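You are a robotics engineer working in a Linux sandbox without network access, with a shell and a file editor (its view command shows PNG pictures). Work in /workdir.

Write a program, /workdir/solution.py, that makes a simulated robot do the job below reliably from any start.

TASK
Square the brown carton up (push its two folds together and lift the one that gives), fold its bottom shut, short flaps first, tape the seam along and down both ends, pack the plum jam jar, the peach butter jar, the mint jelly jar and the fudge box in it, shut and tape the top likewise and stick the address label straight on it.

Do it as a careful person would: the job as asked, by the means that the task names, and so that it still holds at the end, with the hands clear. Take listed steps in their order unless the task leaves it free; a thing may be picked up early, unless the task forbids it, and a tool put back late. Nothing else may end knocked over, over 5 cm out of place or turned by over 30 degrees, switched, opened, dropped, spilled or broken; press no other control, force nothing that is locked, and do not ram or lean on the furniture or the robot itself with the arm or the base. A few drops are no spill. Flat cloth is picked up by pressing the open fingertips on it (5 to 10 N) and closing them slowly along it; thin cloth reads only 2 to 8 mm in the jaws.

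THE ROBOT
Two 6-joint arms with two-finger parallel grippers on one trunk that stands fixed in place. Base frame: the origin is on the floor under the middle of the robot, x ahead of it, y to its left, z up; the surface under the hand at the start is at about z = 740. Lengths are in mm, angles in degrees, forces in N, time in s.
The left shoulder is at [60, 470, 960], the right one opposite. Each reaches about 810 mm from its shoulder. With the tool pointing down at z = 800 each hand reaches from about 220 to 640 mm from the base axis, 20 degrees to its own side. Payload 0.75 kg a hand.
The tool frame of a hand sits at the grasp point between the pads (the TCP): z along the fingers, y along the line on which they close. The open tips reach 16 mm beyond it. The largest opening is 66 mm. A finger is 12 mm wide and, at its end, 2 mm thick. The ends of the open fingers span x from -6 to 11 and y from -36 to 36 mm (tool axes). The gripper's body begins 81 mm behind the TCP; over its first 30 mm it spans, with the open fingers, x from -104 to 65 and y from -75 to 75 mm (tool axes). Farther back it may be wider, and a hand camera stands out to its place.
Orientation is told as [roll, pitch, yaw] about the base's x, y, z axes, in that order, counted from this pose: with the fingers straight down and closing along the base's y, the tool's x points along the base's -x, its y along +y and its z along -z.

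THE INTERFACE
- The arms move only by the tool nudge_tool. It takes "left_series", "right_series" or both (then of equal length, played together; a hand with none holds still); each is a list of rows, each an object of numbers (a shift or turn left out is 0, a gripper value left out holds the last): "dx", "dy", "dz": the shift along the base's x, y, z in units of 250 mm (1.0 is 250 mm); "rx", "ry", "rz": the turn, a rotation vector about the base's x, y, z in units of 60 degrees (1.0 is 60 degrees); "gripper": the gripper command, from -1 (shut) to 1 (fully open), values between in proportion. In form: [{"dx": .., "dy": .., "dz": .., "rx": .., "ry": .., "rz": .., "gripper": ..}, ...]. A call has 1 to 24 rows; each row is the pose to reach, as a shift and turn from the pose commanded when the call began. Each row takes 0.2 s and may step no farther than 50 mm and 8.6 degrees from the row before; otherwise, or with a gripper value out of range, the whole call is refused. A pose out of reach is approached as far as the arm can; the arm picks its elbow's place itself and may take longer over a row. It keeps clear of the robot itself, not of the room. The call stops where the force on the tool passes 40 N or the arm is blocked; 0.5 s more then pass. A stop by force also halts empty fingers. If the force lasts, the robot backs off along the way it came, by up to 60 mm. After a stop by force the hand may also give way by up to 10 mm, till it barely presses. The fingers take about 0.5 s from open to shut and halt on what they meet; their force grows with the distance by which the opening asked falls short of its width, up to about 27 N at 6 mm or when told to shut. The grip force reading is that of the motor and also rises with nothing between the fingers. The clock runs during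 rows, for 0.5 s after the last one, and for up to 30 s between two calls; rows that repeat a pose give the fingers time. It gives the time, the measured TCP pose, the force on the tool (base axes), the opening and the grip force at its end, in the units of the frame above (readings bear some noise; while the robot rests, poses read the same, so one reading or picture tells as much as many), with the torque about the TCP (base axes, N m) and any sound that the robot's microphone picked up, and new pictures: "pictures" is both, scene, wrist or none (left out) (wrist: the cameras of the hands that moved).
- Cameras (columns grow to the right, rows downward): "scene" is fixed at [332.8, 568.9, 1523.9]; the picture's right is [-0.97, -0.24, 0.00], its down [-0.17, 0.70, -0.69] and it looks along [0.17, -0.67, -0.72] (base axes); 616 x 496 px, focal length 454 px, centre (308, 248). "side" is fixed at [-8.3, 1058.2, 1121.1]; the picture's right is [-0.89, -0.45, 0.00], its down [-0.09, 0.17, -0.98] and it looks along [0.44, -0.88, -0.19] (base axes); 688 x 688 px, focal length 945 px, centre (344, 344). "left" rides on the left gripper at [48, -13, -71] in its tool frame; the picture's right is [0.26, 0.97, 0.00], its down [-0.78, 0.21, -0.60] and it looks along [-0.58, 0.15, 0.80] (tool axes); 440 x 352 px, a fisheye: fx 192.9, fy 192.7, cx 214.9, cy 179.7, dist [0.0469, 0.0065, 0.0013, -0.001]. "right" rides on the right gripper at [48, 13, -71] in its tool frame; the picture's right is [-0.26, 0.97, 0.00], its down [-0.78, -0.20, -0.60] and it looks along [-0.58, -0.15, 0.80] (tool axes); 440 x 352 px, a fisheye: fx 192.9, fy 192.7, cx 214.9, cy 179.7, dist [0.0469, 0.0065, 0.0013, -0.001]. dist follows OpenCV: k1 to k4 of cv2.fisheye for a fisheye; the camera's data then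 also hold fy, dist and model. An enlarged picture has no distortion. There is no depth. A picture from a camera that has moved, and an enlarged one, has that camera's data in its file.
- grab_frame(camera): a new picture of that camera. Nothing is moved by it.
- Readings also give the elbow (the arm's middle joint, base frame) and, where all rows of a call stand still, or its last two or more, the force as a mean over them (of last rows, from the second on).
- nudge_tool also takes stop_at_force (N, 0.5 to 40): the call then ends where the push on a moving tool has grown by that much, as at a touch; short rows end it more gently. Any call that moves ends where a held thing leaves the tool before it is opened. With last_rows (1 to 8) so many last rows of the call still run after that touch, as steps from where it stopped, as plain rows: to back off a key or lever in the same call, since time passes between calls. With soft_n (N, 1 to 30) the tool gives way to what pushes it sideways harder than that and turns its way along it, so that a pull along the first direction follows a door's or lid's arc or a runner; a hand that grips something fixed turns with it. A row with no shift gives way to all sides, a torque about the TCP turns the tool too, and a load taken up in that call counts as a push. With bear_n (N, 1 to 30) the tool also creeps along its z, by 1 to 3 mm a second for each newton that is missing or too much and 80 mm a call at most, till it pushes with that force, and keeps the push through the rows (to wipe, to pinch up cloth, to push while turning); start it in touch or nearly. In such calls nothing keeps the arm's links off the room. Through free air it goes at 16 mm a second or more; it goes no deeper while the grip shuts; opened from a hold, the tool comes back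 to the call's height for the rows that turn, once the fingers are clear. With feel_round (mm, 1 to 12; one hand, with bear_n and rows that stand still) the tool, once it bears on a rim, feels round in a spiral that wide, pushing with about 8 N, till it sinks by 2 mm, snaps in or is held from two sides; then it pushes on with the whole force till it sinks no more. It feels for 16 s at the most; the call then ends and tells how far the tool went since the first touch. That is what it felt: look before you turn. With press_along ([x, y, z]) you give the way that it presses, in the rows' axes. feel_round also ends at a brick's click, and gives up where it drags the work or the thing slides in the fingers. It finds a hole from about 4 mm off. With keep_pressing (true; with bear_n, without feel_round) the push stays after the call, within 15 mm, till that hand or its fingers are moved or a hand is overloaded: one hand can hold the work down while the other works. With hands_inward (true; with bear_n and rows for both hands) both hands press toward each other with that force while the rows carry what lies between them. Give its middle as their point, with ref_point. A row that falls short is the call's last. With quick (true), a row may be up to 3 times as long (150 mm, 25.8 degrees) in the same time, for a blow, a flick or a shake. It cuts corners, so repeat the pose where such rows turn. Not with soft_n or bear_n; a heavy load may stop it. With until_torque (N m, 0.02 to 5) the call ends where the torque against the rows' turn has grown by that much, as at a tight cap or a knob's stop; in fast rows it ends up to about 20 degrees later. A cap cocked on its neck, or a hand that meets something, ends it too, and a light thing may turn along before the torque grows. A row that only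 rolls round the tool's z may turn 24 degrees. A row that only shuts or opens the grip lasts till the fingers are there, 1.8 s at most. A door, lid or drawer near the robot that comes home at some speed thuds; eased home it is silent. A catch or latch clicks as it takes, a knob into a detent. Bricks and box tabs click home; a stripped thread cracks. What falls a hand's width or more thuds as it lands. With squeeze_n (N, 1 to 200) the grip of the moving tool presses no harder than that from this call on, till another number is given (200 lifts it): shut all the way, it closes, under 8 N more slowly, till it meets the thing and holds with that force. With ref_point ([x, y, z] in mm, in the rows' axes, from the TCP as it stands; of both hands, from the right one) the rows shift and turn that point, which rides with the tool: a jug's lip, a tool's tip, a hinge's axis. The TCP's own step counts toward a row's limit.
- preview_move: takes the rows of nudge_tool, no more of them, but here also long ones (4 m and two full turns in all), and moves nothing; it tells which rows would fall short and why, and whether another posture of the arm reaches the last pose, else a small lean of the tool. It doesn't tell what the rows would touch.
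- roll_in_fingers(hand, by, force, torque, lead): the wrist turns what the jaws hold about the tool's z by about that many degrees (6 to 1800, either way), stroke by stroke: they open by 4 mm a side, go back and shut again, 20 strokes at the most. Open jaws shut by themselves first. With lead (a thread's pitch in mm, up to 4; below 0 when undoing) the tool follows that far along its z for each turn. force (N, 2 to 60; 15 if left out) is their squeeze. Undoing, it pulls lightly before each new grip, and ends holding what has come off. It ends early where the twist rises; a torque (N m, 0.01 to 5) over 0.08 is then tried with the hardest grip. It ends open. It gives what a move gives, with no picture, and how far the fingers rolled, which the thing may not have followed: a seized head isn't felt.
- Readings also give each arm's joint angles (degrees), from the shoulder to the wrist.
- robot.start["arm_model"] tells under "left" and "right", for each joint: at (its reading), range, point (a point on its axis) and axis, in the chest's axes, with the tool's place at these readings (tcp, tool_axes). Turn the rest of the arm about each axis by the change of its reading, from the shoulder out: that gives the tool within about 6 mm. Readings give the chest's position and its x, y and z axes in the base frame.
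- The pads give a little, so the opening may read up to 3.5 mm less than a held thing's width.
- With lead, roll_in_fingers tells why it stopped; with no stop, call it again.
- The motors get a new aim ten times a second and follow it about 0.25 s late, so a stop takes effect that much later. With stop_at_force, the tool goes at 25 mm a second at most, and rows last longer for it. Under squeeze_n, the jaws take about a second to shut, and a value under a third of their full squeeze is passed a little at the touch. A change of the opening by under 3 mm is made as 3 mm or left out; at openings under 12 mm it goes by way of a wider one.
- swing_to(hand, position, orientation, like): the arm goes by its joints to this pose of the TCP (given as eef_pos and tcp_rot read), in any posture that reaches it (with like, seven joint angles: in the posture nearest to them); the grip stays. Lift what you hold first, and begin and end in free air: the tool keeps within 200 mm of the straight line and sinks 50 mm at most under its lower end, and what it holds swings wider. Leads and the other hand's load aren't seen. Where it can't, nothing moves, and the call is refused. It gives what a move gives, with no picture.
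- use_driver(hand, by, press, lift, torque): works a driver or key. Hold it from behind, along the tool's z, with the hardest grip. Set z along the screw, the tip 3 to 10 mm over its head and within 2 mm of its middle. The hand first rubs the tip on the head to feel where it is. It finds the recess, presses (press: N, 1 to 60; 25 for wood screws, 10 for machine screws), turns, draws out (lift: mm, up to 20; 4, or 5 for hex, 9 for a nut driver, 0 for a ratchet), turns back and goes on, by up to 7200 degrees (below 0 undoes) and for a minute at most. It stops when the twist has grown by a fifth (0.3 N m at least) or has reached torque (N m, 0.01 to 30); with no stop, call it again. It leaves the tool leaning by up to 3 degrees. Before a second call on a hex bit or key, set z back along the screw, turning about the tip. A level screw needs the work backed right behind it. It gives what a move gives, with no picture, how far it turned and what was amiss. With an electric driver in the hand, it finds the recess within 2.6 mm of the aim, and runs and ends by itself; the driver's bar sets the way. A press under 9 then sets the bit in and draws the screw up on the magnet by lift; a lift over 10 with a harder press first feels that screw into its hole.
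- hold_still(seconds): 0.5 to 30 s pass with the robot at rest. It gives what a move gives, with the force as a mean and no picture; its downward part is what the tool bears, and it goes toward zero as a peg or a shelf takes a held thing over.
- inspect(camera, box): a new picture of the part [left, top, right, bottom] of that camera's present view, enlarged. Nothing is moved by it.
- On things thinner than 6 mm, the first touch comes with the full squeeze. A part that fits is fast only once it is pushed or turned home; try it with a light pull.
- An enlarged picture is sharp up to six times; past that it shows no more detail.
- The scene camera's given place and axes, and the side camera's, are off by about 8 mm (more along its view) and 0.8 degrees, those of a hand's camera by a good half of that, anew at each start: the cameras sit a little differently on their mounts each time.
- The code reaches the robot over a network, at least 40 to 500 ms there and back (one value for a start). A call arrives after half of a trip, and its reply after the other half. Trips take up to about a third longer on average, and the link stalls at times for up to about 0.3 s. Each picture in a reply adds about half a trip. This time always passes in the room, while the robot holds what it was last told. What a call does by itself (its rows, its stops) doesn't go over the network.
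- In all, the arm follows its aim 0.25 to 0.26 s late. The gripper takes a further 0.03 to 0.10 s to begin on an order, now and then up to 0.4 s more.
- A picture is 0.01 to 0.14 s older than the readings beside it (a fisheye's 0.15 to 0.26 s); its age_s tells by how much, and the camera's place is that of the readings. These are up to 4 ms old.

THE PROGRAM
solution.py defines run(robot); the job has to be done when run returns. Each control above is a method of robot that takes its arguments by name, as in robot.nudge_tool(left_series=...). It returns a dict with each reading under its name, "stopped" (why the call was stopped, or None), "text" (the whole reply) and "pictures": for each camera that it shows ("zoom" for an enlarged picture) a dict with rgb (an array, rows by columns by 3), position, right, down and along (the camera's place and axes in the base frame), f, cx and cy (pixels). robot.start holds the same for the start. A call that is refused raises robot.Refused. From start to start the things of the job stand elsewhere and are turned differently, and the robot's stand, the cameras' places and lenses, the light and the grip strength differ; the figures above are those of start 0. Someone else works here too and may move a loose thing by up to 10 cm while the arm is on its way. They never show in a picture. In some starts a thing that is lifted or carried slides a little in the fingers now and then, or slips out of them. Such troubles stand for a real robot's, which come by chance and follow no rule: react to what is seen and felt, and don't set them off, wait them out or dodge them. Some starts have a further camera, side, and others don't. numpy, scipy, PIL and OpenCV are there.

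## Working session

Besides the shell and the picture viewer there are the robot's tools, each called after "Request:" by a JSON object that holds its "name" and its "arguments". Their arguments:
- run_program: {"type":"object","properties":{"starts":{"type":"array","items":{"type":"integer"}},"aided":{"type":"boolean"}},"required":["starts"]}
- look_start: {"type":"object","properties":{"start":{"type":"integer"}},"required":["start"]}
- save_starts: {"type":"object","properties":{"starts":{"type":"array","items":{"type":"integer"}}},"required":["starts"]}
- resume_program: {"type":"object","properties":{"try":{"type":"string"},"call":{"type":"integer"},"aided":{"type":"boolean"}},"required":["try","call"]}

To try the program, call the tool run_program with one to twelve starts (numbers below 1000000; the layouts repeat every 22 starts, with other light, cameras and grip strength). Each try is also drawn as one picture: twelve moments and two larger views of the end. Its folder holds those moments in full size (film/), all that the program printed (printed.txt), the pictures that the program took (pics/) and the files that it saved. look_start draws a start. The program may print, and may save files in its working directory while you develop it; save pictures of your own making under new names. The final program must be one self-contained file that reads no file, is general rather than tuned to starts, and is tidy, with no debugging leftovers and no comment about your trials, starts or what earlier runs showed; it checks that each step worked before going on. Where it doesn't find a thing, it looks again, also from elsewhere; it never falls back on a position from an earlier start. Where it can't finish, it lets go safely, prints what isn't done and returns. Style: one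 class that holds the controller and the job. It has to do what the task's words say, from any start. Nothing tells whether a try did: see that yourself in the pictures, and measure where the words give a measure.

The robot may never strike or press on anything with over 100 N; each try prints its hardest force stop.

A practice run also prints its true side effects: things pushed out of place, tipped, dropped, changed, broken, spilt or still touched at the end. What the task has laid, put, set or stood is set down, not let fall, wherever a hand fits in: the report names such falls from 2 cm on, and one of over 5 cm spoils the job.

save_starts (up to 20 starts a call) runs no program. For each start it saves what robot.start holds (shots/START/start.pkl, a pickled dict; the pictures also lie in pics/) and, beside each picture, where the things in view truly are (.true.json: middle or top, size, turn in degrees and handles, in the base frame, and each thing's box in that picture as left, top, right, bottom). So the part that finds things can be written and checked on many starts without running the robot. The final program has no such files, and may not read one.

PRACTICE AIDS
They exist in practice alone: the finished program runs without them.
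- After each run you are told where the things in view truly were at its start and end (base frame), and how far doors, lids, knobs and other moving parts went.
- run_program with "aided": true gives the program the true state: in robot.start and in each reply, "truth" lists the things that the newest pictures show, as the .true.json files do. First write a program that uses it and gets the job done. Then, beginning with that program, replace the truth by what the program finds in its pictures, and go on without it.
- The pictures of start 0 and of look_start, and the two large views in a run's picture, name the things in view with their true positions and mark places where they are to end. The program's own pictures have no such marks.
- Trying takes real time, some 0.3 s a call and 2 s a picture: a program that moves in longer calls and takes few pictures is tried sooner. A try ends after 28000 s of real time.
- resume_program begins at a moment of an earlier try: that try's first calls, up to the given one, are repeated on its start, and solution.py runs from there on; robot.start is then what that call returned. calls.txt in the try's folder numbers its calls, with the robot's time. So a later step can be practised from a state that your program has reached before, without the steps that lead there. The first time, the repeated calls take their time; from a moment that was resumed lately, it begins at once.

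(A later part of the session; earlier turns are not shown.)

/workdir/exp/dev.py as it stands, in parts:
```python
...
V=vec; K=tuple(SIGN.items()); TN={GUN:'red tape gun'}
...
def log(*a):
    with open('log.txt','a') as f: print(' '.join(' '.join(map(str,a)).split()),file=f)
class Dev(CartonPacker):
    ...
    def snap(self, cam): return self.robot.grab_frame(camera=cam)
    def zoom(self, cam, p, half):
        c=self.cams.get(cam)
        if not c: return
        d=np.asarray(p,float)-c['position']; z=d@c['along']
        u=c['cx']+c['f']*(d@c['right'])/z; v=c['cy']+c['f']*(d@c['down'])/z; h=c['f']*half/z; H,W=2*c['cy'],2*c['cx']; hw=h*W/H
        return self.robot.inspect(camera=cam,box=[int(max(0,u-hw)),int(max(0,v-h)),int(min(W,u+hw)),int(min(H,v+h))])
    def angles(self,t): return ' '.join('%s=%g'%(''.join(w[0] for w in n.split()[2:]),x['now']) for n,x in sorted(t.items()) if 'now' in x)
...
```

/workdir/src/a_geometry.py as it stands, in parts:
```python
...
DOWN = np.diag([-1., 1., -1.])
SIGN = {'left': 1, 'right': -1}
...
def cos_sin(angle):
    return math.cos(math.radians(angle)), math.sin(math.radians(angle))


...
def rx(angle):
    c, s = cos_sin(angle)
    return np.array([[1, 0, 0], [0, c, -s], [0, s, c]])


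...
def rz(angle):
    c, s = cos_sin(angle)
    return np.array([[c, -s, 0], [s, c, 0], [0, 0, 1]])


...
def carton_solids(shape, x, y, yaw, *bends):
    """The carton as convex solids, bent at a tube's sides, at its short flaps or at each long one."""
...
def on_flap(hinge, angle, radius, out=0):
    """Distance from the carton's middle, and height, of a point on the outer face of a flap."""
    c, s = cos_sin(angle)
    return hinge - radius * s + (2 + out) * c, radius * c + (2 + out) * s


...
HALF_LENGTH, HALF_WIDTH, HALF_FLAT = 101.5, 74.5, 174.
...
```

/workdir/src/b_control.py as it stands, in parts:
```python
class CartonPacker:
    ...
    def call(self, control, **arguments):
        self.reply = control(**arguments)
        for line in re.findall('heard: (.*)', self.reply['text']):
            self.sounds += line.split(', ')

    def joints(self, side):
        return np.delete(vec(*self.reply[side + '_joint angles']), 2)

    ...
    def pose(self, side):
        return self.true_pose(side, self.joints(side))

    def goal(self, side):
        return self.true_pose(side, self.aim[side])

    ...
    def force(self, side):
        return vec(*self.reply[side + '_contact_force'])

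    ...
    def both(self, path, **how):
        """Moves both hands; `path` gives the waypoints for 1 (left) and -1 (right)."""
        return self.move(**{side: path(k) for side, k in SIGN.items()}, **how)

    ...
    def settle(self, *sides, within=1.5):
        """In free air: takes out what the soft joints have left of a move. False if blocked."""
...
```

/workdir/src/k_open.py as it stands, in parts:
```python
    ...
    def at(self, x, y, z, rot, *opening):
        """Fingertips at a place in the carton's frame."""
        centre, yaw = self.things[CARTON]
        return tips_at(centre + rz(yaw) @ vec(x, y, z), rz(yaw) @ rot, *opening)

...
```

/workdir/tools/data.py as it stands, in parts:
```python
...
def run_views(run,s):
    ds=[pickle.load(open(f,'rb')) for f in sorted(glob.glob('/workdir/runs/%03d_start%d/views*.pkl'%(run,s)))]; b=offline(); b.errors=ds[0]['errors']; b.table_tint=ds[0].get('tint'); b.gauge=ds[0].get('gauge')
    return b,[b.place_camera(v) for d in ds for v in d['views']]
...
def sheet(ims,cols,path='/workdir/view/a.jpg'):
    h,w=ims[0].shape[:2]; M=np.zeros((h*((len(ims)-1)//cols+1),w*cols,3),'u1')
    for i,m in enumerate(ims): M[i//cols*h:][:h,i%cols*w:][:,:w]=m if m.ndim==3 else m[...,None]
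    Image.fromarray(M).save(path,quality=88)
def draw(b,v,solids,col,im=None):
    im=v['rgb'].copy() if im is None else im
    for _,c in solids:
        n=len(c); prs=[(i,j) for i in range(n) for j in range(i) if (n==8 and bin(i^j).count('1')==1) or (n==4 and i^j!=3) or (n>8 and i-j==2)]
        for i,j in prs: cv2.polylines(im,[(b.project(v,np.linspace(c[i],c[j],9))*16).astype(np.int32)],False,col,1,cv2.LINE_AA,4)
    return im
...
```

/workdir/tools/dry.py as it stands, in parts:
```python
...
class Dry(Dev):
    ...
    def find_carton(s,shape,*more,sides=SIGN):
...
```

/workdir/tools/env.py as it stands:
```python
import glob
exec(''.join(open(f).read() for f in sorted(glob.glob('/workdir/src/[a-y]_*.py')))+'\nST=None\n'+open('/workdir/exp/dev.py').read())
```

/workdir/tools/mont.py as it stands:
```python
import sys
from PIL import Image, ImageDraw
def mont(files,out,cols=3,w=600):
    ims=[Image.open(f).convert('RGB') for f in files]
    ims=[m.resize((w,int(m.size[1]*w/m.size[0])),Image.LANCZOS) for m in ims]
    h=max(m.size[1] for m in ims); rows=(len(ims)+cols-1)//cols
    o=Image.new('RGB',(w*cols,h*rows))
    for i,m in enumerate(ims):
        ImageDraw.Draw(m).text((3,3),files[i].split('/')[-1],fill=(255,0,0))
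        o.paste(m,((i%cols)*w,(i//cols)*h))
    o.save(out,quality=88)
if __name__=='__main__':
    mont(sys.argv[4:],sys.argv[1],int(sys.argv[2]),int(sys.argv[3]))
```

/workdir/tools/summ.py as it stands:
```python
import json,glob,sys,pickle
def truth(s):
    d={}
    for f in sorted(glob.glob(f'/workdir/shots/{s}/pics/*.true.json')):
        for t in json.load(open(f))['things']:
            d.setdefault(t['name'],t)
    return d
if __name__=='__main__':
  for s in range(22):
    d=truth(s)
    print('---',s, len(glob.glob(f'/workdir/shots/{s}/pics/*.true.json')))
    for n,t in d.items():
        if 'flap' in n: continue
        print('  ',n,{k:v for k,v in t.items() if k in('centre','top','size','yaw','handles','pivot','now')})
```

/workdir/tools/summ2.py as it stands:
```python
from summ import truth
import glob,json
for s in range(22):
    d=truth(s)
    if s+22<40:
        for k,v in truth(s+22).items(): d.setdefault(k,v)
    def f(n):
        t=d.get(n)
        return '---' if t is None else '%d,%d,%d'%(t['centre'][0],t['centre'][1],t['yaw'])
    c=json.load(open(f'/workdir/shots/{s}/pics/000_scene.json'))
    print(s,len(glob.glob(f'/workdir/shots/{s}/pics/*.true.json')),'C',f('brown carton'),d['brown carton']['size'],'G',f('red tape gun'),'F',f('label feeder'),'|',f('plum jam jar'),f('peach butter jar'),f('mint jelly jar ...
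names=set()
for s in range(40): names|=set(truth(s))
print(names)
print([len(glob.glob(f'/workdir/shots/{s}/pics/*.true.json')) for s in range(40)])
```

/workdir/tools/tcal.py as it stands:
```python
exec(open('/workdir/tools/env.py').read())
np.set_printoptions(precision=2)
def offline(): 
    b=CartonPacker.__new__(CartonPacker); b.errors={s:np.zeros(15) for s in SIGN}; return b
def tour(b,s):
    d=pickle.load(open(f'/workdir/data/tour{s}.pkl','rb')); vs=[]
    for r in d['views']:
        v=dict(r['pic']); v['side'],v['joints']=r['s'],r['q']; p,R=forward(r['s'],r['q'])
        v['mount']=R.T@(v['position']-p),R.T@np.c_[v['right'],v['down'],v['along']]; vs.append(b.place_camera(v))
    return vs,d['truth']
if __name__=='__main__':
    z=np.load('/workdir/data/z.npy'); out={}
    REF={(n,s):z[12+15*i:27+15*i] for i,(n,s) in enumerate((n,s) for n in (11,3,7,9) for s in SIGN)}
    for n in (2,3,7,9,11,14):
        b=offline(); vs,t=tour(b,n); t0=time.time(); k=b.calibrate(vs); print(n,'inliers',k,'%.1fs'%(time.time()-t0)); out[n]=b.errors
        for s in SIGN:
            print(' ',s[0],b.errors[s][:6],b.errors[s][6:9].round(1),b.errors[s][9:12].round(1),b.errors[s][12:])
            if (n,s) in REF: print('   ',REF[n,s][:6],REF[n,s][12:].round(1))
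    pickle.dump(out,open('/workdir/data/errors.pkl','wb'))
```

```bash
cd /workdir; cat > /tmp/v1.py <<'E'
import sys
exec(open('/workdir/tools/env.py').read()); exec(open('/workdir/tools/data.py').read())
ims=[]
for run,s,step,idx in ((81,3,'bottom',(0,1,2,3,4)),(81,18,'bottom',(2,3,4)),(81,15,'top',(0,1,2,3))):
    b,vs=run_views(run,s); w=[v for v in vs if v['step']==step and 'fit' in v]
    for i in idx:
        v=w[i]; (c,a),bd=v['fit']
        ims.append(draw(b,v,carton_solids(v['shape'],*c[:2],a,*bd),(0,255,0)) if 0 else v['rgb'])
sheet(ims,4)
E
python3 /tmp/v1.py; grep -h "^err" runs/08[01]_start*/log.txt | grep -c . ; for s in 1 5 13; do ./lg 80 $s bottom | grep -A2 creased | grep err| head -1; done;  for s in 3 6 10 11 13 14 15 18; do ./lg 81 $s bottom | grep -A2 creased | grep err | head -1; done
```

```text
334
err [4. 2.1] -0.7 tilt 90 bbf=-0.9 fbf=1.3 lbf=80.4 ltf=-0 lw=88.8 rbf=80.6 rtf=0 rw=88.8
err [10.4 -2.6] -1.8 tilt 90 bbf=-0.2 fbf=0.9 lbf=96.3 lw=87.3 rbf=97.5 rtf=-0 rw=87.3
err [1.6 0.2] -0.4 tilt 90 bbf=0 fbf=1.3 lbf=89 lw=88.9 rbf=89.3 rtf=0 rw=88.9
err [1.8 -1.2] 0.1 tilt 90 bbf=0 fbf=1.3 lbf=90.6 lw=89.3 rbf=91.1 rtf=-0 rw=89.3
err [8.4 -1.7] -1.6 tilt 90 bbf=0 fbf=1.2 lbf=87.7 lw=87.7 rbf=88.4 rtf=-0 rw=87.7
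err [2.2 -3.5] -0.2 tilt 90 bbf=0.4 fbf=1.3 lbf=90.9 lw=89.8 rbf=89.7 rtf=0 rw=89.8
err [4.3 -3. ] 0.6 tilt 90 bbf=-1 fbf=1.1 lbf=88.3 lw=87.7 rbf=84.3 rtf=-0 rw=87.7
err [4.5 -3.4] 0.4 tilt 90 bbf=0 fbf=0.3 lbf=108.5 lw=87.2 rbf=17 rtf=0 rw=87.2
```

View /workdir/view/a.jpg

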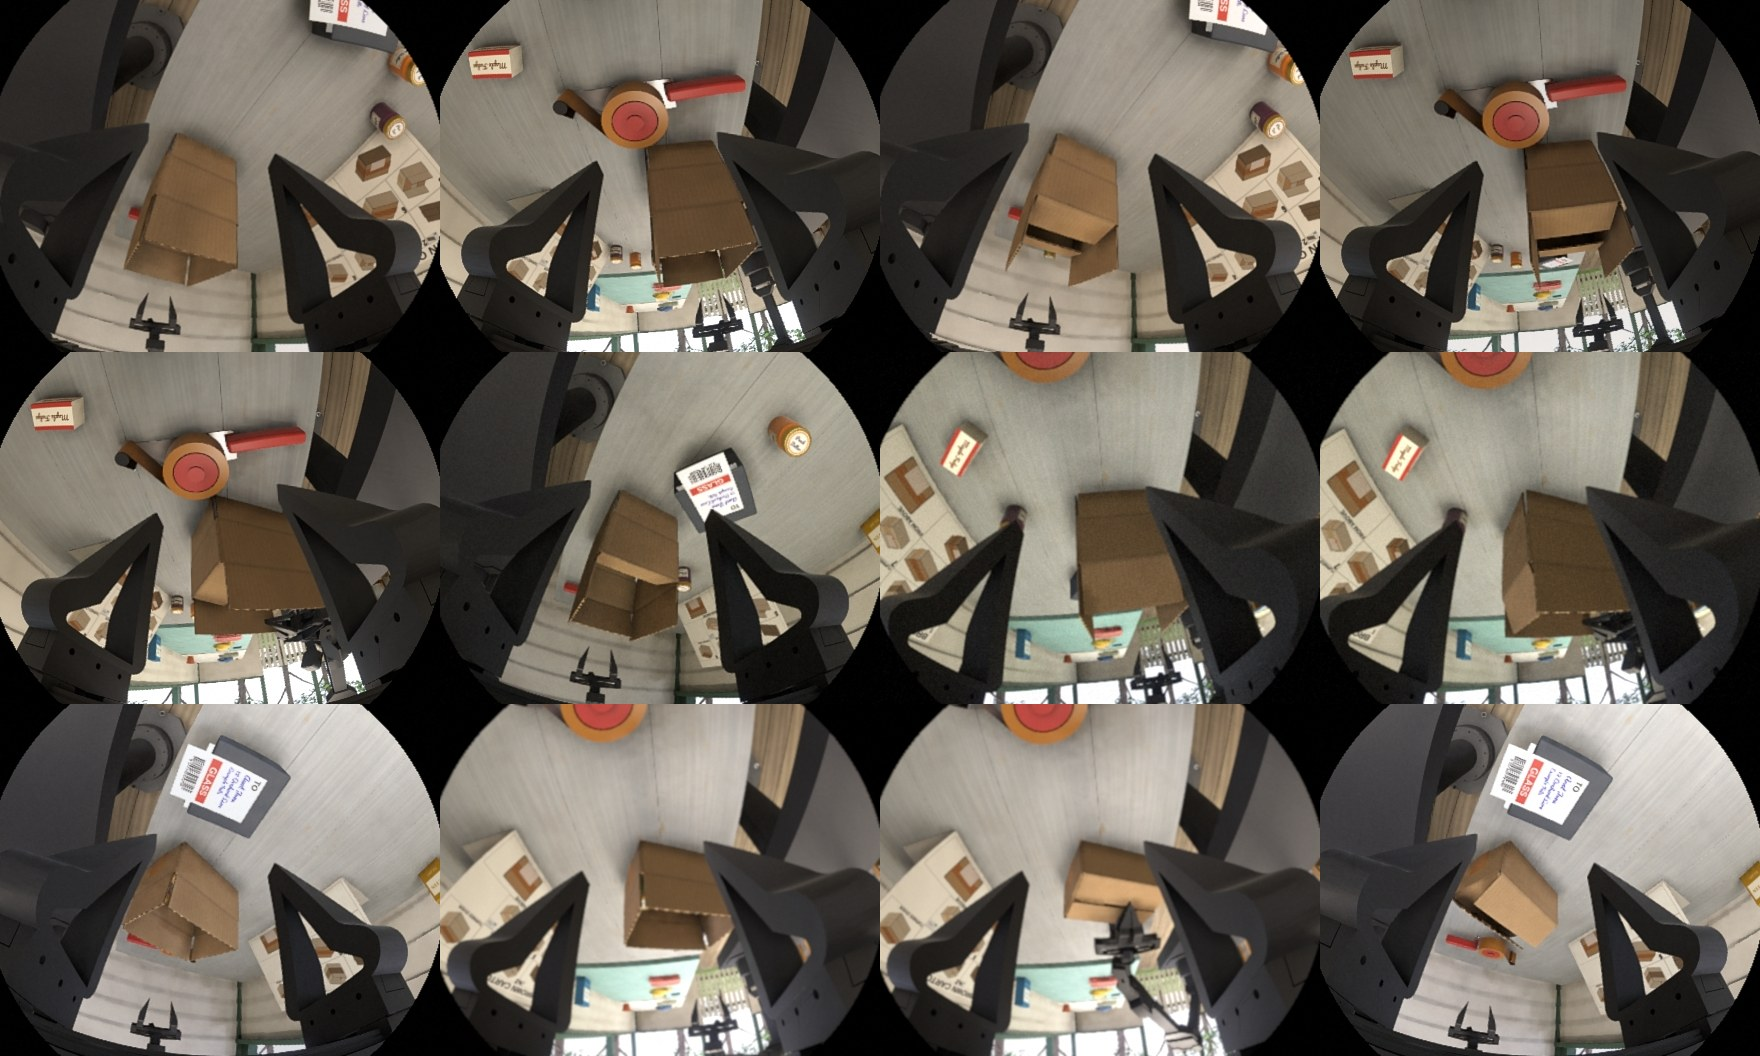

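```bash
cd /workdir; ./lg 81 10 lane | sed -n '1,/^== open/p' | cut -c1-140; ./lg 81 10 pack | sed -n '1,/^== top/p' | tail -32| cut -c1-170; echo =====13;  ./lg 81 13 pack | tail -16
```

```text
== lane 122
! seen plum jam jar 0.56 [-2. -1. 0.] 0.0
err [-3.3 -0. ]
! seen plum jam jar 0.51 [-2. -1. 0.] 0
err [-3.3 -0. ]
picked plum jam jar 15.0 0 | l e[1 2 -2] F[-1 0 -5] o51 | r e[3 1 2] F[0 0 0] o66
aside plum jam jar [600. 380. 740.] | l e[-2 2 0] F[-5 1 5] o51 | r e[3 1 2] F[0 -1 0] o66
! seen peach butter jar 0.6 [-1. 1. 0.] 0.0
err [-0.4 -0.3]
! seen peach butter jar 0.56 [-3. -3. 0.] 0
err [-0.4 -0.3]
picked peach butter jar 45.0 0 | l e[0 -1 -4] F[-1 2 -5] o51 | r e[4 1 1] F[0 -1 0] o66
aside peach butter jar [600. 500. 740.] | l e[-1 1 -2] F[0 0 3] o51 | r e[4 1 1] F[-2 0 0] o66
== open 193
err [-0.7 0.2]
! seen mint jelly jar 0.58 [-3. -1. 0.] 0
err [-0.7 0.2]
picked mint jelly jar 30.0 8 | l e[-2 3 0] F[2 -1 0] o66 | r e[0 -1 -6] F[1 1 -5] o51
aside mint jelly jar [600. -360. 740.] | l e[-2 3 0] F[1 -1 0] o66 | r e[-1 -3 -1] F[-4 0 4] o51
! seen mint jelly jar 0.55 [-2. -3. 66.] -45
err [-1.5 -0.4]
! seen mint jelly jar 0.51 [-1. 0. 0.] 0
err [-1.5 -0.4]
picked mint jelly jar 30.0 0 | l e[-2 4 2] F[1 0 0] o66 | r e[-2 3 -5] F[1 0 -4] o51
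in | l e[-2 4 2] F[1 0 -1] o66 | r e[0 -1 2] F[1 1 0] o51
down | l e[-2 4 2] F[0 0 0] o66 | r e[1 -1 2] F[-1 -3 2] o51
! carton open [407.4 -7.5 840. ] -19.1 [12.] 0.82
err [-2.5 0.1] 2.6 tilt 90 btf=0.2 bw=92.6 ftf=-1.2 ltf=-0.5 lw=87.4 rtf=-0.7 rw=87.4 plum[-57 -45 -60] peac[53 -46 -60] mint[-55 41 -60]
! seen fudge box 0.85 [0. 0. 0.] -1.5
err [0. -0.4] -1
! seen fudge box 0.88 [1. 1. 0.] 0.0
err [0. -0.4] -1
picked fudge box -143.0 0 | l e[0 -1 1] F[0 -1 1] o66 | r e[0 2 -2] F[3 1 -3] o44
! limit right [14.2 20.2 84.3 -2.5 102.9 176.1]
! put_in:1256 ['right hand out of reach, approached as far as the arm can: row 1 (row 1: joint 6 at its end (1 is at the shoul']
! limit right [15.5 22.4 84.7 1.2 100.4 -177.1]
! settle:435 ['right hand out of reach, approached as far as the arm can: row 3 (row 3: joint 6 at its end (1 is at the shoul']
! limit right [54.9 36.6 54.2 -159.2 -66.9 177.6]
! settle:435 ['right hand out of reach, approached as far as the arm can: row 12 (row 12: joint 6 at its end (1 is at the sho']
! blocked ['right']
! put_in:1259 ['right hand out of reach, approached as far as the arm can: row 1 (row 1: joint 6 at its end (1 is at the shoul']
in | l e[0 -1 1] F[0 0 0] o66 | r e[101 -519 48] F[1 0 2] o44
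! put_in:1261 ['right hand out of reach, approached as far as the arm can: row 2 (row 2: joint 6 at its end (1 is at the shoul']
! lower:453 ['right hand out of reach, approached as far as the arm can: row 3 (row 3: joint 6 at its end (1 is at the shoul']
down | l e[0 -1 1] F[1 0 0] o66 | r e[94 -514 140] F[-4 0 0] o44
== top 933
=====13
! seen mint jelly jar 0.48 [-1. 2. 0.] 0.0
err [0. 0.5]
! seen mint jelly jar 0.46 [3. 0. 0.] 0
err [0. 0.5]
picked mint jelly jar 15.0 0 | l e[-2 2 1] F[2 -2 -1] o66 | r e[0 1 -6] F[2 0 -4] o51
in | l e[-2 3 2] F[1 0 0] o66 | r e[3 0 0] F[1 2 -1] o51
down | l e[-2 3 1] F[2 0 0] o66 | r e[2 1 1] F[1 1 0] o51
! carton open [397.8 -14.2 840. ] -19.5 [8.] 0.85
err [-1.9 -6.9] 1.8 tilt 90 btf=0.4 bw=91.7 ftf=-0.3 ltf=0 lw=88.3 rtf=-0 rw=88.3 plum[-49 -46 -60] peac[55 -40 -60] mint[-49 34 -60]
! seen fudge box 0.89 [-1. 0. 0.] 0.0
err [-1.4 -0.3] -0
! seen fudge box 0.84 [1. 0. 0.] 0.0
err [-1.4 -0.3] -0
picked fudge box -4.5 0 | l e[0 -1 1] F[0 -1 0] o66 | r e[-1 1 -2] F[1 0 -4] o44
in | l e[0 -1 1] F[1 0 0] o66 | r e[4 9 47] F[-2 -4 32] o44
FAILED Bumped('stopped in row 5 (right hand): the force on the tool passed its limit at 45 N (the readings are from after the stop); the commanded pose is no ['pack:1278'
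```

```bash
cd /workdir; ./lg 81 14 label; echo ====6; ./lg 81 6 | cut -c1-200; python3 tools/summ2.py 2>/dev/null | head -24 | cut -c1-200
```

```text
== label 968
! searched address label 0.72 [1. 0. 0.] 0.0
! seen address label 0.48 [0. -2. 0.] 0.0
err [0.6 1. ] -1
! take_label:1618 ["left hand out of reach, approached as far as the arm can: row 2 (row 2: the arm would meet the robot's body; s"]
! settle:435 ["left hand out of reach, approached as far as the arm can: row 1 (row 1: the arm would meet the robot's body; s"]
! blocked ['left']
label -80 | l e[9 -2 42] F[-3 1 -4] o0 | r e[1 0 -1] F[-1 -1 0] o66
pressed | l e[-9 2 0] F[0 1 -2] o0 | r e[2 3 13] F[-1 -4 12] o50
====6
== survey 0
inliers 8466 [-2.1 -0.2 -0. 4.8 1.6 -0.9] [0. -0.1 -0.5 0.9 0.1 1.5]
! found brow 0.77 tape 0.74 addr 0.74 fudg 0.78 plum 0.38 peac 0.60 mint 0.60
gauge [-0.7 -1.5 0.4] plum[466 -233] peac[2 0] mint[-1 0] fudg[0 0] addr[-1 0] tape[0 0]
== lane 103
! seen peach butter jar 0.61 [1. 0. 0.] 0.0
err [2.7 -0.4]
! seen peach butter jar 0.51 [2. -1. 0.] 0
err [2.7 -0.4]
picked peach butter jar -30.0 0 | l e[0 0 -1] F[2 -1 -4] o51 | r e[3 0 1] F[-1 0 1] o66
aside peach butter jar [600. 380. 740.] | l e[2 2 5] F[-3 1 7] o51 | r e[4 0 1] F[-1 -1 -1] o66
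! seen mint jelly jar 0.53 [1. 1. 0.] 0.0
err [0.4 0.8]
! seen mint jelly jar 0.48 [2. 2. 0.] 0
err [0.4 0.8]
picked mint jelly jar 45.0 0 | l e[3 1 6] F[2 0 -1] o66 | r e[-2 2 -4] F[5 4 -4] o51
aside mint jelly jar [620. -360. 740.] | l e[3 1 7] F[3 0 -1] o66 | r e[-1 -1 1] F[-1 0 4] o51
== open 170
! carton flat [414.6 59.3 740. ] -0.2 [] 0.87
err [0.7 -1.8] -0.5 tilt 0 btf=0 bw=178 fbf=0 lbf=0 ltf=0 lw=2 rtf=-0 rw=2
room -8 [450. 104. 740.] -10 | l e[-2 1 -1] F[3 -2 0] o66 | r e[0 0 2] F[3 0 -2] o66
dragged | l e[2 -9 15] F[-7 -1 16] o0 | r e[6 0 15] F[-7 -10 13] o0
! carton flat [449.3 98. 740. ] -10.2 [] 0.87
err [1.1 -0.2] -0.6 tilt 0 btf=0 bw=178 fbf=0.1 lbf=0 ltf=0 lw=2 rtf=-0 rw=2
room 13 [450. 104. 740.] -10 | l e[-1 2 0] F[2 -1 0] o66 | r e[-1 -2 1] F[3 0 0] o66
floor [2.8 -0.3] | l e[1 1 8] F[-9 5 17] o66 | r e[1 2 5] F[-10 -11 14] o65
flat 349 | l e[3 10 0] F[-4 9 4] o66 | r e[1 -9 -3] F[-6 -13 2] o66
gave 9 | l e[4 15 0] F[0 11 3] o66 | r e[4 -9 -5] F[-2 -6 -3] o66
56 | l e[3 12 0] F[4 8 -1] o66 | r e[10 -10 11] F[-5 -16 9] o65
57 | l e[2 15 -7] F[-4 14 1] o66 | r e[10 -7 14] F[5 -4 9] o66
square | l e[0 4 -4] F[0 4 1] o66 | r e[8 -2 18] F[-1 -6 12] o66
half | l e[-2 2 -4] F[3 -1 -5] o66 | r e[7 -1 16] F[6 4 8] o66
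bent | l e[8 16 -11] F[0 14 -5] o66 | r e[10 -15 9] F[2 -11 10] o66
! carton tube [432.5 -38.6 740. ] 0.2 [83.] 0.89
err [-1. -1.8] -0.1 tilt 0 bbf=0.1 btf=0.1 bw=97 lbf=-0 lw=83 rbf=-0 rtf=-0 rw=83
== stand 248
! settle:435 ["left hand out of reach, approached as far as the arm can: row 1 (row 1: the arm would meet the robot's body; s"]
! blocked ['left']
pinched | l e[2 -3 11] F[-1 7 3] o3 | r e[1 0 2] F[-2 -3 4] o2
stood | l e[0 -1 12] F[8 -6 3] o3 | r e[0 -1 9] F[8 8 7] o2
== bottom 274
! carton standing [383. -6.3 911. ] -89.3 [19.] 0.86
err [7.4 -2.9] -0.7 tilt 90 bbf=-0.2 fbf=1.2 lbf=0.2 ltf=0 lw=87.8 rbf=0.1 rw=87.8
! crease_short_flaps:1099 ['stopped in row 3 (left hand): the held thing left the tool; the commanded pose is now the measured one']
! crease_short_flaps:1099 ['stopped in row 2 (right hand): the held thing left the tool; the commanded pose is now the measured one']
creased | l e[0 0 0] F[-2 2 1] o7 | r e[0 0 0] F[0 2 2] o13
! carton standing [388.7 -13.7 911. ] -88.4 [75.] 0.86
err [10.4 -2.6] -1.8 tilt 90 bbf=-0.2 fbf=0.9 lbf=96.3 lw=87.3 rbf=97.5 rtf=-0 rw=87.3
pinched | l e[-2 -1 -2] F[-3 2 1] o2 | r e[-2 -1 1] F[1 0 -1] o66
turned | l e[0 4 -1] F[0 4 5] o2 | r e[-2 -1 2] F[1 0 -1] o66
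! carton standing [391. 8.1 911. ] -25.7 [5.] 0.95
err [-1.7 3.8] -0.1 tilt 90 bbf=0.1 btf=-0.1 bw=92.7 fbf=0.9 lbf=87.5 ltf=-0 lw=87.3 rbf=85.9 rw=87.3
folded right | l e[3 5 -2] F[2 5 2] o3 | r e[2 3 10] F[-2 -4 12] o0
rolled | l e[0 2 0] F[2 -4 -2] o3 | r e[2 4 10] F[0 1 10] o0
hold | l e[2 -7 23] F[1 0 17] o0 | r e[3 0 -2] F[3 3 0] o50
! carton inverted [386.7 14.7 911. ] -22.0 [71. 91.] 0.95
err [-9.8 2.3] 2.6 tilt 90 bbf=84.9 bw=87.5 fbf=90.3 ftf=1.5 lbf=90.3 ltf=-0 lw=92.5 rbf=90 rw=92.5
! seen tape gun 0.59 [0. -8.3 0. ] -4.5
err [0.4 -0.2] 0
! seen tape gun 0.61 [-1.7 0. 0. ] 0.0
err [0.4 -0.2] 0
[155 80 68] p-1.1 e [5 1 -11] F-6
[150 55 84] p-0.6 e [4 -1 -12] F-4
! grip [46.1 -0. -2.5] [0.6 -3.4 1.2] 0.9
[145 -45 84] p-0.5 e [3 0 -9] F-2
[116 -45 84] p0.3 e [3 -1 -1] F-6
[110 -45 84 20] p4.8 e [11 -4 0] F-7
[110 -45 84 24] p5.6 e [11 -5 1] F-7
[110 -32 84 24] p5.2 e [10 -5 -2] F-9 r
[110 -20 84 24] p5.1 e [11 -4 -2] F-8 rr
[110 -20 84 28] p7.2 e [12 -4 -1] F-6 rr
[110 -6 84 28] p6.9 e [12 -6 -2] F-8 rrr
[116 -6 84] p-0.6 e [2 -2 3] F-3 rrr
! grip [34. 1.8 -1.3] [-0.8 -3.3 -0.1] 0.84
[116 26 86] p-0.7 e [-1 -2 -2] F-7 rrr
[92 24 88] p-0.2 e [1 -1 1] F-5 rrr
[84 4 88] p-0.4 e [3 -4 10] F3 rrrr
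[76 -8 88] p-0.6 e [4 -4 21] F12 rrrr
[55 -9 88] p-0.6 e [-1 -5 22] F2 rrrrr
hold | l e[4 -5 24] F[-2 2 17] o0 | r e[-3 -5 22] F[3 2 3] o22
[-20 -9 86] p-0.5 e [2 -5 21] F2 rr
[-75 -10 84] p-0.1 e [2 -4 23] F4 rrr
[-128 -4 78] p-0.7 e [3 -3 8] F-7 rrrr
[-132 -14 40] p-2.2 e [5 -1 1] F-3 rrrr
! grip [34.9 1.2 -2.2] [-0.6 -1.9 0.3] 0.81
[-132 -14 40] p-2.1 e [3 -1 1] F-2 rrrr
[-116 -14 40] p-2.2 e [1 1 -3] F-7 rrrr
[-110 -14 40 -20] p-9.4 e [-8 -1 -3] F-7 rrrrr
[-110 -32 40 -20] p-7.9 e [-7 -3 2] F-2 rrrrrr
[-110 -32 40 -24] p-12.0 e [-8 -3 -1] F-6 rrrrrr
[-110 -52 40 -24] p-11.7 e [-8 0 4] F-1 rrrrrrr
[-110 -52 47 -24] p-9.2 e [-10 -1 -2] F-7 rrrrrrr
[-110 -52 54 -24] p-8.1 e [-13 -2 1] F-6 rrrrrrrs
[-150 50 48] p-1.2 e [0 0 -5] F-7 rrrrrrrs
[0 120 45] p-1.6 e [1 -1 -7] F-7 rrrrrrrs
! taped 5 4 7
! grip [29.3 1.2 -1.9] [0.1 -2.5 16.6] 0.99
! laid
! carton inverted [384.9 9.6 911. ] -23.0 [86. 86.] 0.91
err [-8.2 -2.9] 0.6 tilt 90 bbf=89.8 bw=87.5 fbf=90.3 lbf=90 lw=92.5 rbf=90 rw=92.5
== flip 500
! flip to (array([400., -5., 0.]), -22) 0.0
squeezed | l e[9 10 -2] F[4 9 -2] o66 | r e[3 -4 -2] F[-8 -14 4] o66
turned 1.1 | l e[12 7 -3] F[5 8 -1] o66 | r e[-2 -3 -4] F[-5 -10 3] o66
set down | l e[13 7 -2] F[2 13 0] o66 | r e[-2 -1 -3] F[-7 -14 5] o66
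! carton lying [400.7 -3.4 946. ] -21.4 [] 0.83
err [-2.6 1. ] 2.6 tilt 88 bbf=89.8 btf=1.1 bw=87.6 ftf=-0.7 rbf=89.9 rtf=-0 rw=92.4
squeezed | l e[9 10 1] F[8 9 -2] o66 | r e[3 -4 3] F[-7 -14 6] o66
turned 5.1 | l e[7 10 -2] F[5 8 0] o66 | r e[-2 -2 -3] F[-5 -11 2] o66
set down | l e[7 9 -2] F[-1 13 2] o66 | r e[-3 -3 -4] F[-4 -11 4] o66
== pack 556
! carton open [400.2 -4.5 840. ] -22.3 [10.] 0.88
err [4.5 -2.7] -1.6 tilt 90 btf=1.1 bw=87.5 ftf=-0.7 ltf=1.3 lw=92.5 rtf=-0 rw=92.5
FAILED Unfinished('the plum jam jar is out of reach') ['pack:1274', 'pick:1179', 'choose_grasp:1140']
0 4 C 447,60,-79 [200.0, 96.0, 4.0] G 439,-263,6 F 479,301,-54 | 674,227,-86 618,63,-141 595,-428,21 455,-438,-142 [332.8, 568.9, 1523.9] [740.0, 743.0]
1 4 C 465,32,-90 [200.0, 96.0, 4.0] G 489,-313,6 F 441,330,-90 | 465,185,-122 686,249,137 575,-487,116 468,-491,-56 [165.5, 653.2, 1374.9] [740.0, 743.0]
2 4 C 465,82,-90 [200.0, 96.0, 4.0] G --- F 441,380,-90 | 665,209,-21 664,446,-117 583,-393,-55 712,-365,94 [1204.2, 324.1, 1563.6] [740.0, 743.0]
3 4 C 419,161,-101 [200.0, 96.0, 4.0] G 439,-213,6 F 428,463,-56 | 563,370,15 584,476,-104 501,-444,-145 684,-348,-18 [-72.2, 986.8, 1682.6] [740.0, 743.0]
4 4 C 409,-12,-74 [200.0, 96.0, 4.0] G 439,-363,6 F --- | 569,288,84 689,328,153 727,-484,-175 336,-528,-174 [90.3, 720.1, 1744.0] [740.0, 743.0]
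5 4 C 465,182,-90 [200.0, 96.0, 4.0] G 489,-163,6 F 441,480,-90 | 648,325,-102 493,345,-11 650,-309,-155 527,-335,-108 [8.7, 944.8, 1706.4] [740.0, 743.0]
6 4 C 415,132,-90 [200.0, 96.0, 4.0] G 439,-213,6 F 391,430,-90 | 279,447,-25 630,157,79 593,-56,69 501,-423,-166 [-31.9, 1422.6, 1757.2] [740.0, 743.0]
7 4 C 453,36,-100 [200.0, 96.0, 4.0] G 439,-313,6 F 391,330,-90 | 508,362,-164 283,252,31 405,-509,-80 529,-451,39 [996.4, 244.8, 1656.7] [740.0, 743.0]
8 4 C 386,99,-85 [200.0, 96.0, 4.0] G --- F 454,354,-122 | 620,-123,-42 642,270,167 545,-446,100 741,-407,-13 [12.9, -617.6, 1690.2] [740.0, 743.0]
9 4 C 402,13,-82 [200.0, 96.0, 4.0] G --- F 523,301,-65 | 486,439,29 504,176,174 561,-446,-170 661,-170,172 [222.6, -578.9, 1658.4] [740.0, 743.0]
10 4 C 425,117,-95 [200.0, 96.0, 4.0] G 439,-213,6 F 409,441,-103 | 531,321,68 379,308,-78 706,-194,-50 404,-459,36 [35.5, 1244.1, 2030.1] [740.0, 743.0]
11 4 C 384,72,-79 [200.0, 96.0, 4.0] G --- F 385,280,-85 | 597,365,-34 431,476,-103 459,-510,74 681,-314,71 [-360.8, 430.1, 1966.3] [740.0, 743.0]
12 4 C 443,7,-71 [200.0, 96.0, 4.0] G 489,-363,6 F --- | 650,-94,-150 694,172,-123 748,-460,-147 527,-538,-96 [377.0, 554.2, 1597.8] [740.0, 743.0]
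13 4 C 501,161,-92 [200.0, 96.0, 4.0] G 439,-213,6 F 391,430,-90 | 507,366,-42 634,317,-69 664,-345,-157 563,-383,175 [282.3, -519.6, 1620.7] [740.0, 743.0]
14 4 C 386,21,20 [200.0, 96.0, 4.0] G 439,-313,6 F 379,255,-72 | 642,171,-117 588,284,141 664,-423,-89 474,-163,59 [161.4, 1072.6, 1955.6] [740.0, 743.0]
15 4 C 475,-2,-109 [200.0, 96.0, 4.0] G 439,-413,6 F 352,243,-86 | 561,210,69 651,-87,-65 329,-549,-86 643,-213,41 [1123.8, 684.9, 1645.3] [740.0, 743.0]
16 4 C 395,25,-91 [200.0, 96.0, 4.0] G 439,-313,6 F 518,394,-77 | 688,231,-163 439,236,-159 648,-356,7 615,-144,-161 [206.0, 745.7, 1414.7] [740.0, 743.0]
17 4 C 416,-11,-99 [200.0, 96.0, 4.0] G --- F 429,288,-95 | 640,378,106 503,162,83 651,-199,123 685,-422,43 [748.2, -484.6, 1699.3] [740.0, 743.0]
18 4 C 369,-97,-62 [200.0, 96.0, 4.0] G 439,-413,6 F 476,196,-119 | 616,-104,-114 512,355,9 433,-595,84 649,-278,35 [383.5, 573.5, 1620.6] [740.0, 743.0]
19 4 C 401,107,-75 [200.0, 96.0, 4.0] G 439,-213,6 F --- | 608,142,15 497,286,-42 686,-239,56 423,-390,13 [-44.3, 363.5, 1676.9] [740.0, 743.0]
20 4 C 451,50,-91 [200.0, 96.0, 4.0] G 439,-263,6 F 449,296,-85 | 598,195,-175 598,282,41 662,-90,76 493,-469,102 [1312.7, -261.3, 1812.1] [740.0, 743.0]
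21 4 C 415,132,-90 [200.0, 96.0, 4.0] G 439,-213,6 F 391,430,-90 | 630,59,-81 623,299,-121 518,-406,36 658,-238,30 [13.7, 909.4, 1716.7] [740.0, 743.0]
{'brown carton inside', 'brown carton back bottom flap', 'brown carton back top flap', 'brown carton front top flap', 'brown carton right bottom flap', 'brown carton', 'brown carton front bottom flap'
[4, 4, 4, 4, 4, 4, 4, 4, 4, 4, 4, 4, 4, 4, 4, 4, 4, 4, 4, 4, 4, 4, 4, 4, 4, 4, 4, 4, 4, 4, 4, 4, 4, 4, 4, 4, 4, 4, 4, 4]
```

```bash
cd /workdir; cat > exp/e40.py <<'E'
def run(robot):
    b=Dev(robot)
    def rep(tag):
        b.snap('scene'); t=b.fresh
        log(tag,b.angles(t),*['| %s e%s F%s o%.0f'%(s[0],np.round(b.pose(s)[0]-b.goal(s)[0]).astype(int),np.round(b.force(s)).astype(int),b.opening(s)) for s in SIGN])
    self=b; b.step='bottom'
    b.find_carton('standing')
    def straddle(k, out, z, lean, opening):
        return self.at(-k * out, 7, z - 4, rz(90) @ rx(-k * lean) @ DOWN, opening)
    def push(k, angle, radius, lean, opening, off=0):
        out, z = on_flap(HALF_LENGTH, angle, radius, off)
        c, s = cos_sin(lean)
        return straddle(k, out + c * opening / 2, z - s * opening / 2, lean, opening)
    log(b.joints('left'),b.joints('right'))
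    self.both(lambda k: [push(k, 0, 120, 25, 0, 30), push(k, 0, 50, 25, 0, 25)])
    self.settle(*SIGN); rep('start'); log(b.joints('left'),b.joints('right'))
    for way in ((0, 50, 25, 0), (25, 50, 20, 0), (50, 46, 10, 30), (75, 42, 5, 60), (100, 38, 5, 60),(125, 35, 5, 60)):
        self.both(lambda k: [push(k, *way)], speed=60); rep(way); b.zoom('scene',V(390,-10,900),180)
    for opening in (30, 16, 8):
        self.both(lambda k: [straddle(k, 104 - opening / 2, -25, 5, opening)], speed=30, hold=1); rep(opening)
    for wait in (0,8,15):
        if wait:
            self.both(lambda k: [straddle(k, 85, -22, 5, 60)], speed=60)
            for opening in (30, 16, 8):
                self.both(lambda k: [straddle(k, 104 - opening / 2, -25, 5, opening)], speed=30, hold=1)
            b.call(robot.hold_still,seconds=wait); rep('held %d'%wait)
        self.both(lambda k: [straddle(k, 85, -22, 5, 60), straddle(k, 85, 50, 10, 60)], speed=60); rep('rest')
    b.call(robot.hold_still,seconds=20); rep('later')
    r=robot.preview_move(left_series=[dict(dx=-.8,dy=1.6,dz=-.6)]); log(r['text'][:900]); log(list(r))
E
./mk exp/e40.py x x 81 18 stand
```

```text
resume /workdir/runs/081_start18 141
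```

Request:
{"name": "resume_program", "arguments": {"try": "081_start18", "call": 141, "aided": true}}

```text
start 18: the program ran to its end; ended at 359 s after 56 calls; force stops 0; side effects: none; picture: runs/082_start18/film.png
truly, at the start (base frame, mm): brown carton middle [369.0, -97.0, 742.0], turned -62.0 degrees; plum jam jar middle [616.0, -104.0, 773.0], turned -114.0 degrees; brown carton inside top [332.0, -117.0, 816.0], turned -62.0 degrees; peach butter jar middle [512.0, 355.0, 773.0], turned 9.0 degrees; mint jelly jar middle [433.0, -595.0, 773.0], turned 84.0 degrees; fudge box middle [649.0, -278.0, 760.0], turned 35.0 degrees; address label middle [453.0, 209.0, 815.0], turned -119.0 degrees; brown carton back bottom flap middle [363.0, -265.0, 751.0], turned to 0.0 degrees (shut 90.0, open 0.0); brown carton back wall middle [438.0, -225.0, 751.0], turned to 178.0 degrees (shut 90.0, open 0.0); brown carton back top flap middle [513.0, -185.0, 751.0], turned to 0.0 degrees (shut 90.0, open 0.0); red tape gun middle [439.0, -413.0, 769.0], turned 6.0 degrees; brown carton left wall middle [356.0, -73.0, 748.0], turned to 2.0 degrees (shut 90.0, open 0.0); brown carton front bottom flap middle [294.0, -137.0, 742.0], turned to 0.0 degrees (shut 90.0, open 0.0); brown carton left bottom flap middle [285.0, -111.0, 748.0], turned to 0.0 degrees (shut 90.0, open 0.0); brown carton left top flap middle [428.0, -35.0, 748.0], turned to 0.0 degrees (shut 90.0, open 0.0); label feeder middle [476.0, 196.0, 777.0], turned -119.0 degrees
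truly, at the end (base frame, mm): brown carton middle [329.0, -25.0, 861.0], turned -88.0 degrees; plum jam jar middle [616.0, -104.0, 773.0], turned -114.0 degrees; brown carton inside top [403.0, -22.0, 904.0], turned -88.0 degrees; peach butter jar middle [512.0, 355.0, 773.0], turned 9.0 degrees; mint jelly jar middle [433.0, -595.0, 773.0], turned 84.0 degrees; fudge box middle [649.0, -278.0, 760.0], turned 35.0 degrees; address label middle [453.0, 209.0, 815.0], turned -119.0 degrees; brown carton left bottom flap middle [400.0, 42.0, 897.0], turned to 103.5 degrees (shut 90.0, open 0.0); brown carton right bottom flap middle [407.0, -89.0, 898.0], turned to 102.2 degrees (shut 90.0, open 0.0); brown carton left wall middle [399.0, 78.0, 861.0], turned to 88.4 degrees (shut 90.0, open 0.0); brown carton front bottom flap middle [330.0, -25.0, 947.0], turned to 1.2 degrees (shut 90.0, open 0.0); brown carton right wall middle [408.0, -125.0, 861.0], turned to 88.4 degrees (shut 90.0, open 0.0); brown carton back bottom flap middle [478.0, -22.0, 947.0], turned to 0.0 degrees (shut 90.0, open 0.0); brown carton back wall middle [478.0, -22.0, 861.0], turned to 91.6 degrees (shut 90.0, open 0.0); brown carton left top flap middle [399.0, 78.0, 780.0], turned to -0.0 degrees (shut 90.0, open 0.0); brown carton right top flap middle [408.0, -125.0, 780.0], turned to 0.0 degrees (shut 90.0, open 0.0)
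truly, parts that move: brown carton back bottom flap turns from 90 (shut) to 0 (open) degrees: 0 at the start, 0 to 0 on the way, 0 at the end; brown carton back wall turns from 90 (shut) to 0 (open) degrees: 178 at the start, 45 to 178 on the way, 91.6 at the end; brown carton back top flap turns from 90 (shut) to 0 (open) degrees: 0 at the start, 0 to 0.1 on the way, 0.1 at the end; brown carton left wall turns from 90 (shut) to 0 (open) degrees: 2 at the start, 2 to 135 on the way, 88.4 at the end; brown carton front bottom flap turns from 90 (shut) to 0 (open) degrees: 0 at the start, 0 to 2.5 on the way, 1.2 at the end; brown carton left bottom flap turns from 90 (shut) to 0 (open) degrees: 0 at the start, -0.4 to 171.1 on the way, 103.5 at the end; brown carton left top flap turns from 90 (shut) to 0 (open) degrees: 0 at the start, 0 to 0 on the way, -0 at the end; brown carton front top flap turns from 90 (shut) to 0 (open) degrees: 0 at the start, 0 to 5.1 on the way, 1.1 at the end
```

```bash
cd /workdir; cut -c1-900 runs/082_start18/log.txt; ls runs/082_start18/pics | head -30; python3 tools/mont.py view/a.jpg 3 500 $(ls runs/082_start18/pics/*zoom*.png | head -6)
```

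```text
! carton standing [389.7 -20.4 911. ] -88.3 [18.] 0.89
err [-0.4 -3.1] 1.3 tilt 90 bbf=0 fbf=1.3 lbf=-0.3 ltf=0 lw=89.5 rbf=0.9 rtf=0 rw=89.5
[ 31.7 -8.9 110.4 11.6 70.7 -46.7] [ 18. 14.2 82.7 12.5 84.4 -78.3]
start bbf=0 bw=90.5 fbf=1.3 lbf=-0.3 ltf=0 lw=89.5 rbf=0.9 rtf=0 rw=89.5 | l e[ 1 -1 0] F[ 0 0 -2] o0 | r e[-1 0 -1] F[ 0 0 -3] o0
[38.7 15.6 90. 24.8 58. 30.6] [33.2 13.3 93.3 24.8 62.8 27.3]
(0, 50, 25, 0) bbf=0 bw=92.3 fbf=1.3 lbf=0.9 ltf=0 lw=87.7 rbf=1.9 rtf=0 rw=87.7 | l e[0 1 1] F[-4 4 -2] o0 | r e[ 0 -3 0] F[-5 -4 -2] o0
(25, 50, 20, 0) bbf=0 bw=91.1 fbf=1.3 lbf=20.1 ltf=0 lw=88.9 rbf=20.9 rtf=0 rw=88.9 | l e[2 4 2] F[-5 10 0] o0 | r e[ 3 -8 1] F[-4 -9 0] o0
(50, 46, 10, 30) bbf=0 bw=90 fbf=1.3 lbf=42.6 ltf=-0 lw=90 rbf=45.4 rtf=0 rw=90 | l e[ 1 -1 9] F[-4 6 4] o30 | r e[ 1 -2 9] F[-3 -5 4] o30
(75, 42, 5, 60) bbf=0 bw=90.5 fbf=1.3 lbf=61.9 ltf=-0 lw=89.5 rbf=68.7 rtf=0 rw=89.5 | l e[ 0 -4 9] F[-3 2 4] o60 | r e[0 2 8] F[-3 -2 3] o60
(100, 38, 5, 60) bbf=0 bw=90.5 fbf=1.3 lbf=87.5 ltf=-0 lw=89.5 rbf=86.6 rtf=0 rw=89.5 | l e[-1 -5 9] F[ 2 -3 7] o61 | r e[-1 4 8] F[1 4 6] o60
(125, 35, 5, 60) bbf=0 bw=90.5 fbf=1.3 lbf=110.9 ltf=-0 lw=89.5 rbf=101.8 rtf=0 rw=89.5 | l e[-3 -8 8] F[ 5 -11 4] o61 | r e[-2 7 7] F[5 7 2] o60
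30 bbf=0 bw=91.7 fbf=1.3 lbf=122.8 ltf=-0 lw=88.3 rbf=114.7 rtf=0 rw=88.3 | l e[ 3 -2 8] F[-4 5 5] o30 | r e[ 4 -3 9] F[ -5 -10 8] o30
! run:1857 ['stopped in row 3 (left hand): the held thing left the tool; the commanded pose is now the measured one']
16 bbf=0 bw=90.6 fbf=1.3 lbf=142.3 ltf=-0 lw=89.4 rbf=133.2 rtf=0 rw=89.4 | l e[0 0 0] F[ 0 -1 3] o16 | r e[0 0 0] F[ 1 -1 1] o17
! run:1857 ['stopped in row 3 (right hand): the held thing left the tool; the commanded pose is now the measured one']
8 bbf=0 bw=89.9 fbf=1.3 lbf=165.2 ltf=-0 lw=90.1 rbf=163.6 rtf=0 rw=90.1 | l e[0 0 0] F[ 1 -1 2] o9 | r e[0 0 0] F[0 1 2] o8
rest bbf=0 bw=90 fbf=1.3 lbf=93.2 ltf=-0 lw=90 rbf=89.9 rtf=0 rw=90 | l e[ 0 -1 -4] F[ 1 -1 -3] o60 | r e[-1 -2 -4] F[ 0 -1 -2] o60
! run:1862 ['stopped in row 3 (left hand): the held thing left the tool; the commanded pose is now the measured one']
held 8 bbf=0 bw=90.5 fbf=1.2 lbf=168.6 ltf=-0 lw=89.5 rbf=167.3 rtf=0 rw=89.5 | l e[-1 0 0] F[ 1 -2 -1] o8 | r e[-1 0 0] F[3 4 1] o8
rest bbf=0 bw=90.9 fbf=1.2 lbf=101.6 ltf=-0 lw=89.1 rbf=101.7 rtf=0 rw=89.1 | l e[ 0 0 -4] F[ 0 0 -3] o60 | r e[-2 -2 -6] F[-1 0 -3] o60
! run:1862 ['stopped in row 3 (left hand): the held thing left the tool; the commanded pose is now the measured one']
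! run:1862 ['stopped in row 2 (left hand): the held thing left the tool; the commanded pose is now the measured one']
held 15 bbf=0 bw=91.2 fbf=1.2 lbf=166.9 ltf=-0 lw=88.8 rbf=166.9 rtf=0 rw=88.8 | l e[0 0 0] F[0 0 1] o9 | r e[ 1 -1 0] F[ 0 0 -1] o9
rest bbf=0 bw=91.6 fbf=1.2 lbf=103.5 ltf=-0 lw=88.4 rbf=102.2 rtf=0 rw=88.4 | l e[ 0 2 -6] F[ 0 -1 -3] o60 | r e[ 0 0 -5] F[ 0 0 -3] o60
later bbf=0 bw=91.6 fbf=1.2 lbf=103.5 ltf=-0 lw=88.4 rbf=102.2 rtf=0 rw=88.4 | l e[1 2 1] F[ 3 -2 0] o60 | r e[2 0 4] F[ 1 2 -1] o60
every row is in reach
['stopped', 'text', 'every row is in reach', 'truth', 'pictures']
177_left.json
177_left.png
179_right.json
179_right.png
184_scene.json
184_scene.png
186_scene.json
186_scene.png
187_zoom.json
187_zoom.png
189_scene.json
189_scene.png
190_zoom.json
190_zoom.png
192_scene.json
192_scene.png
193_zoom.json
193_zoom.png
195_scene.json
195_scene.png
196_zoom.json
196_zoom.png
198_scene.json
198_scene.png
199_zoom.json
199_zoom.png
201_scene.json
201_scene.png
202_zoom.json
202_zoom.png
```

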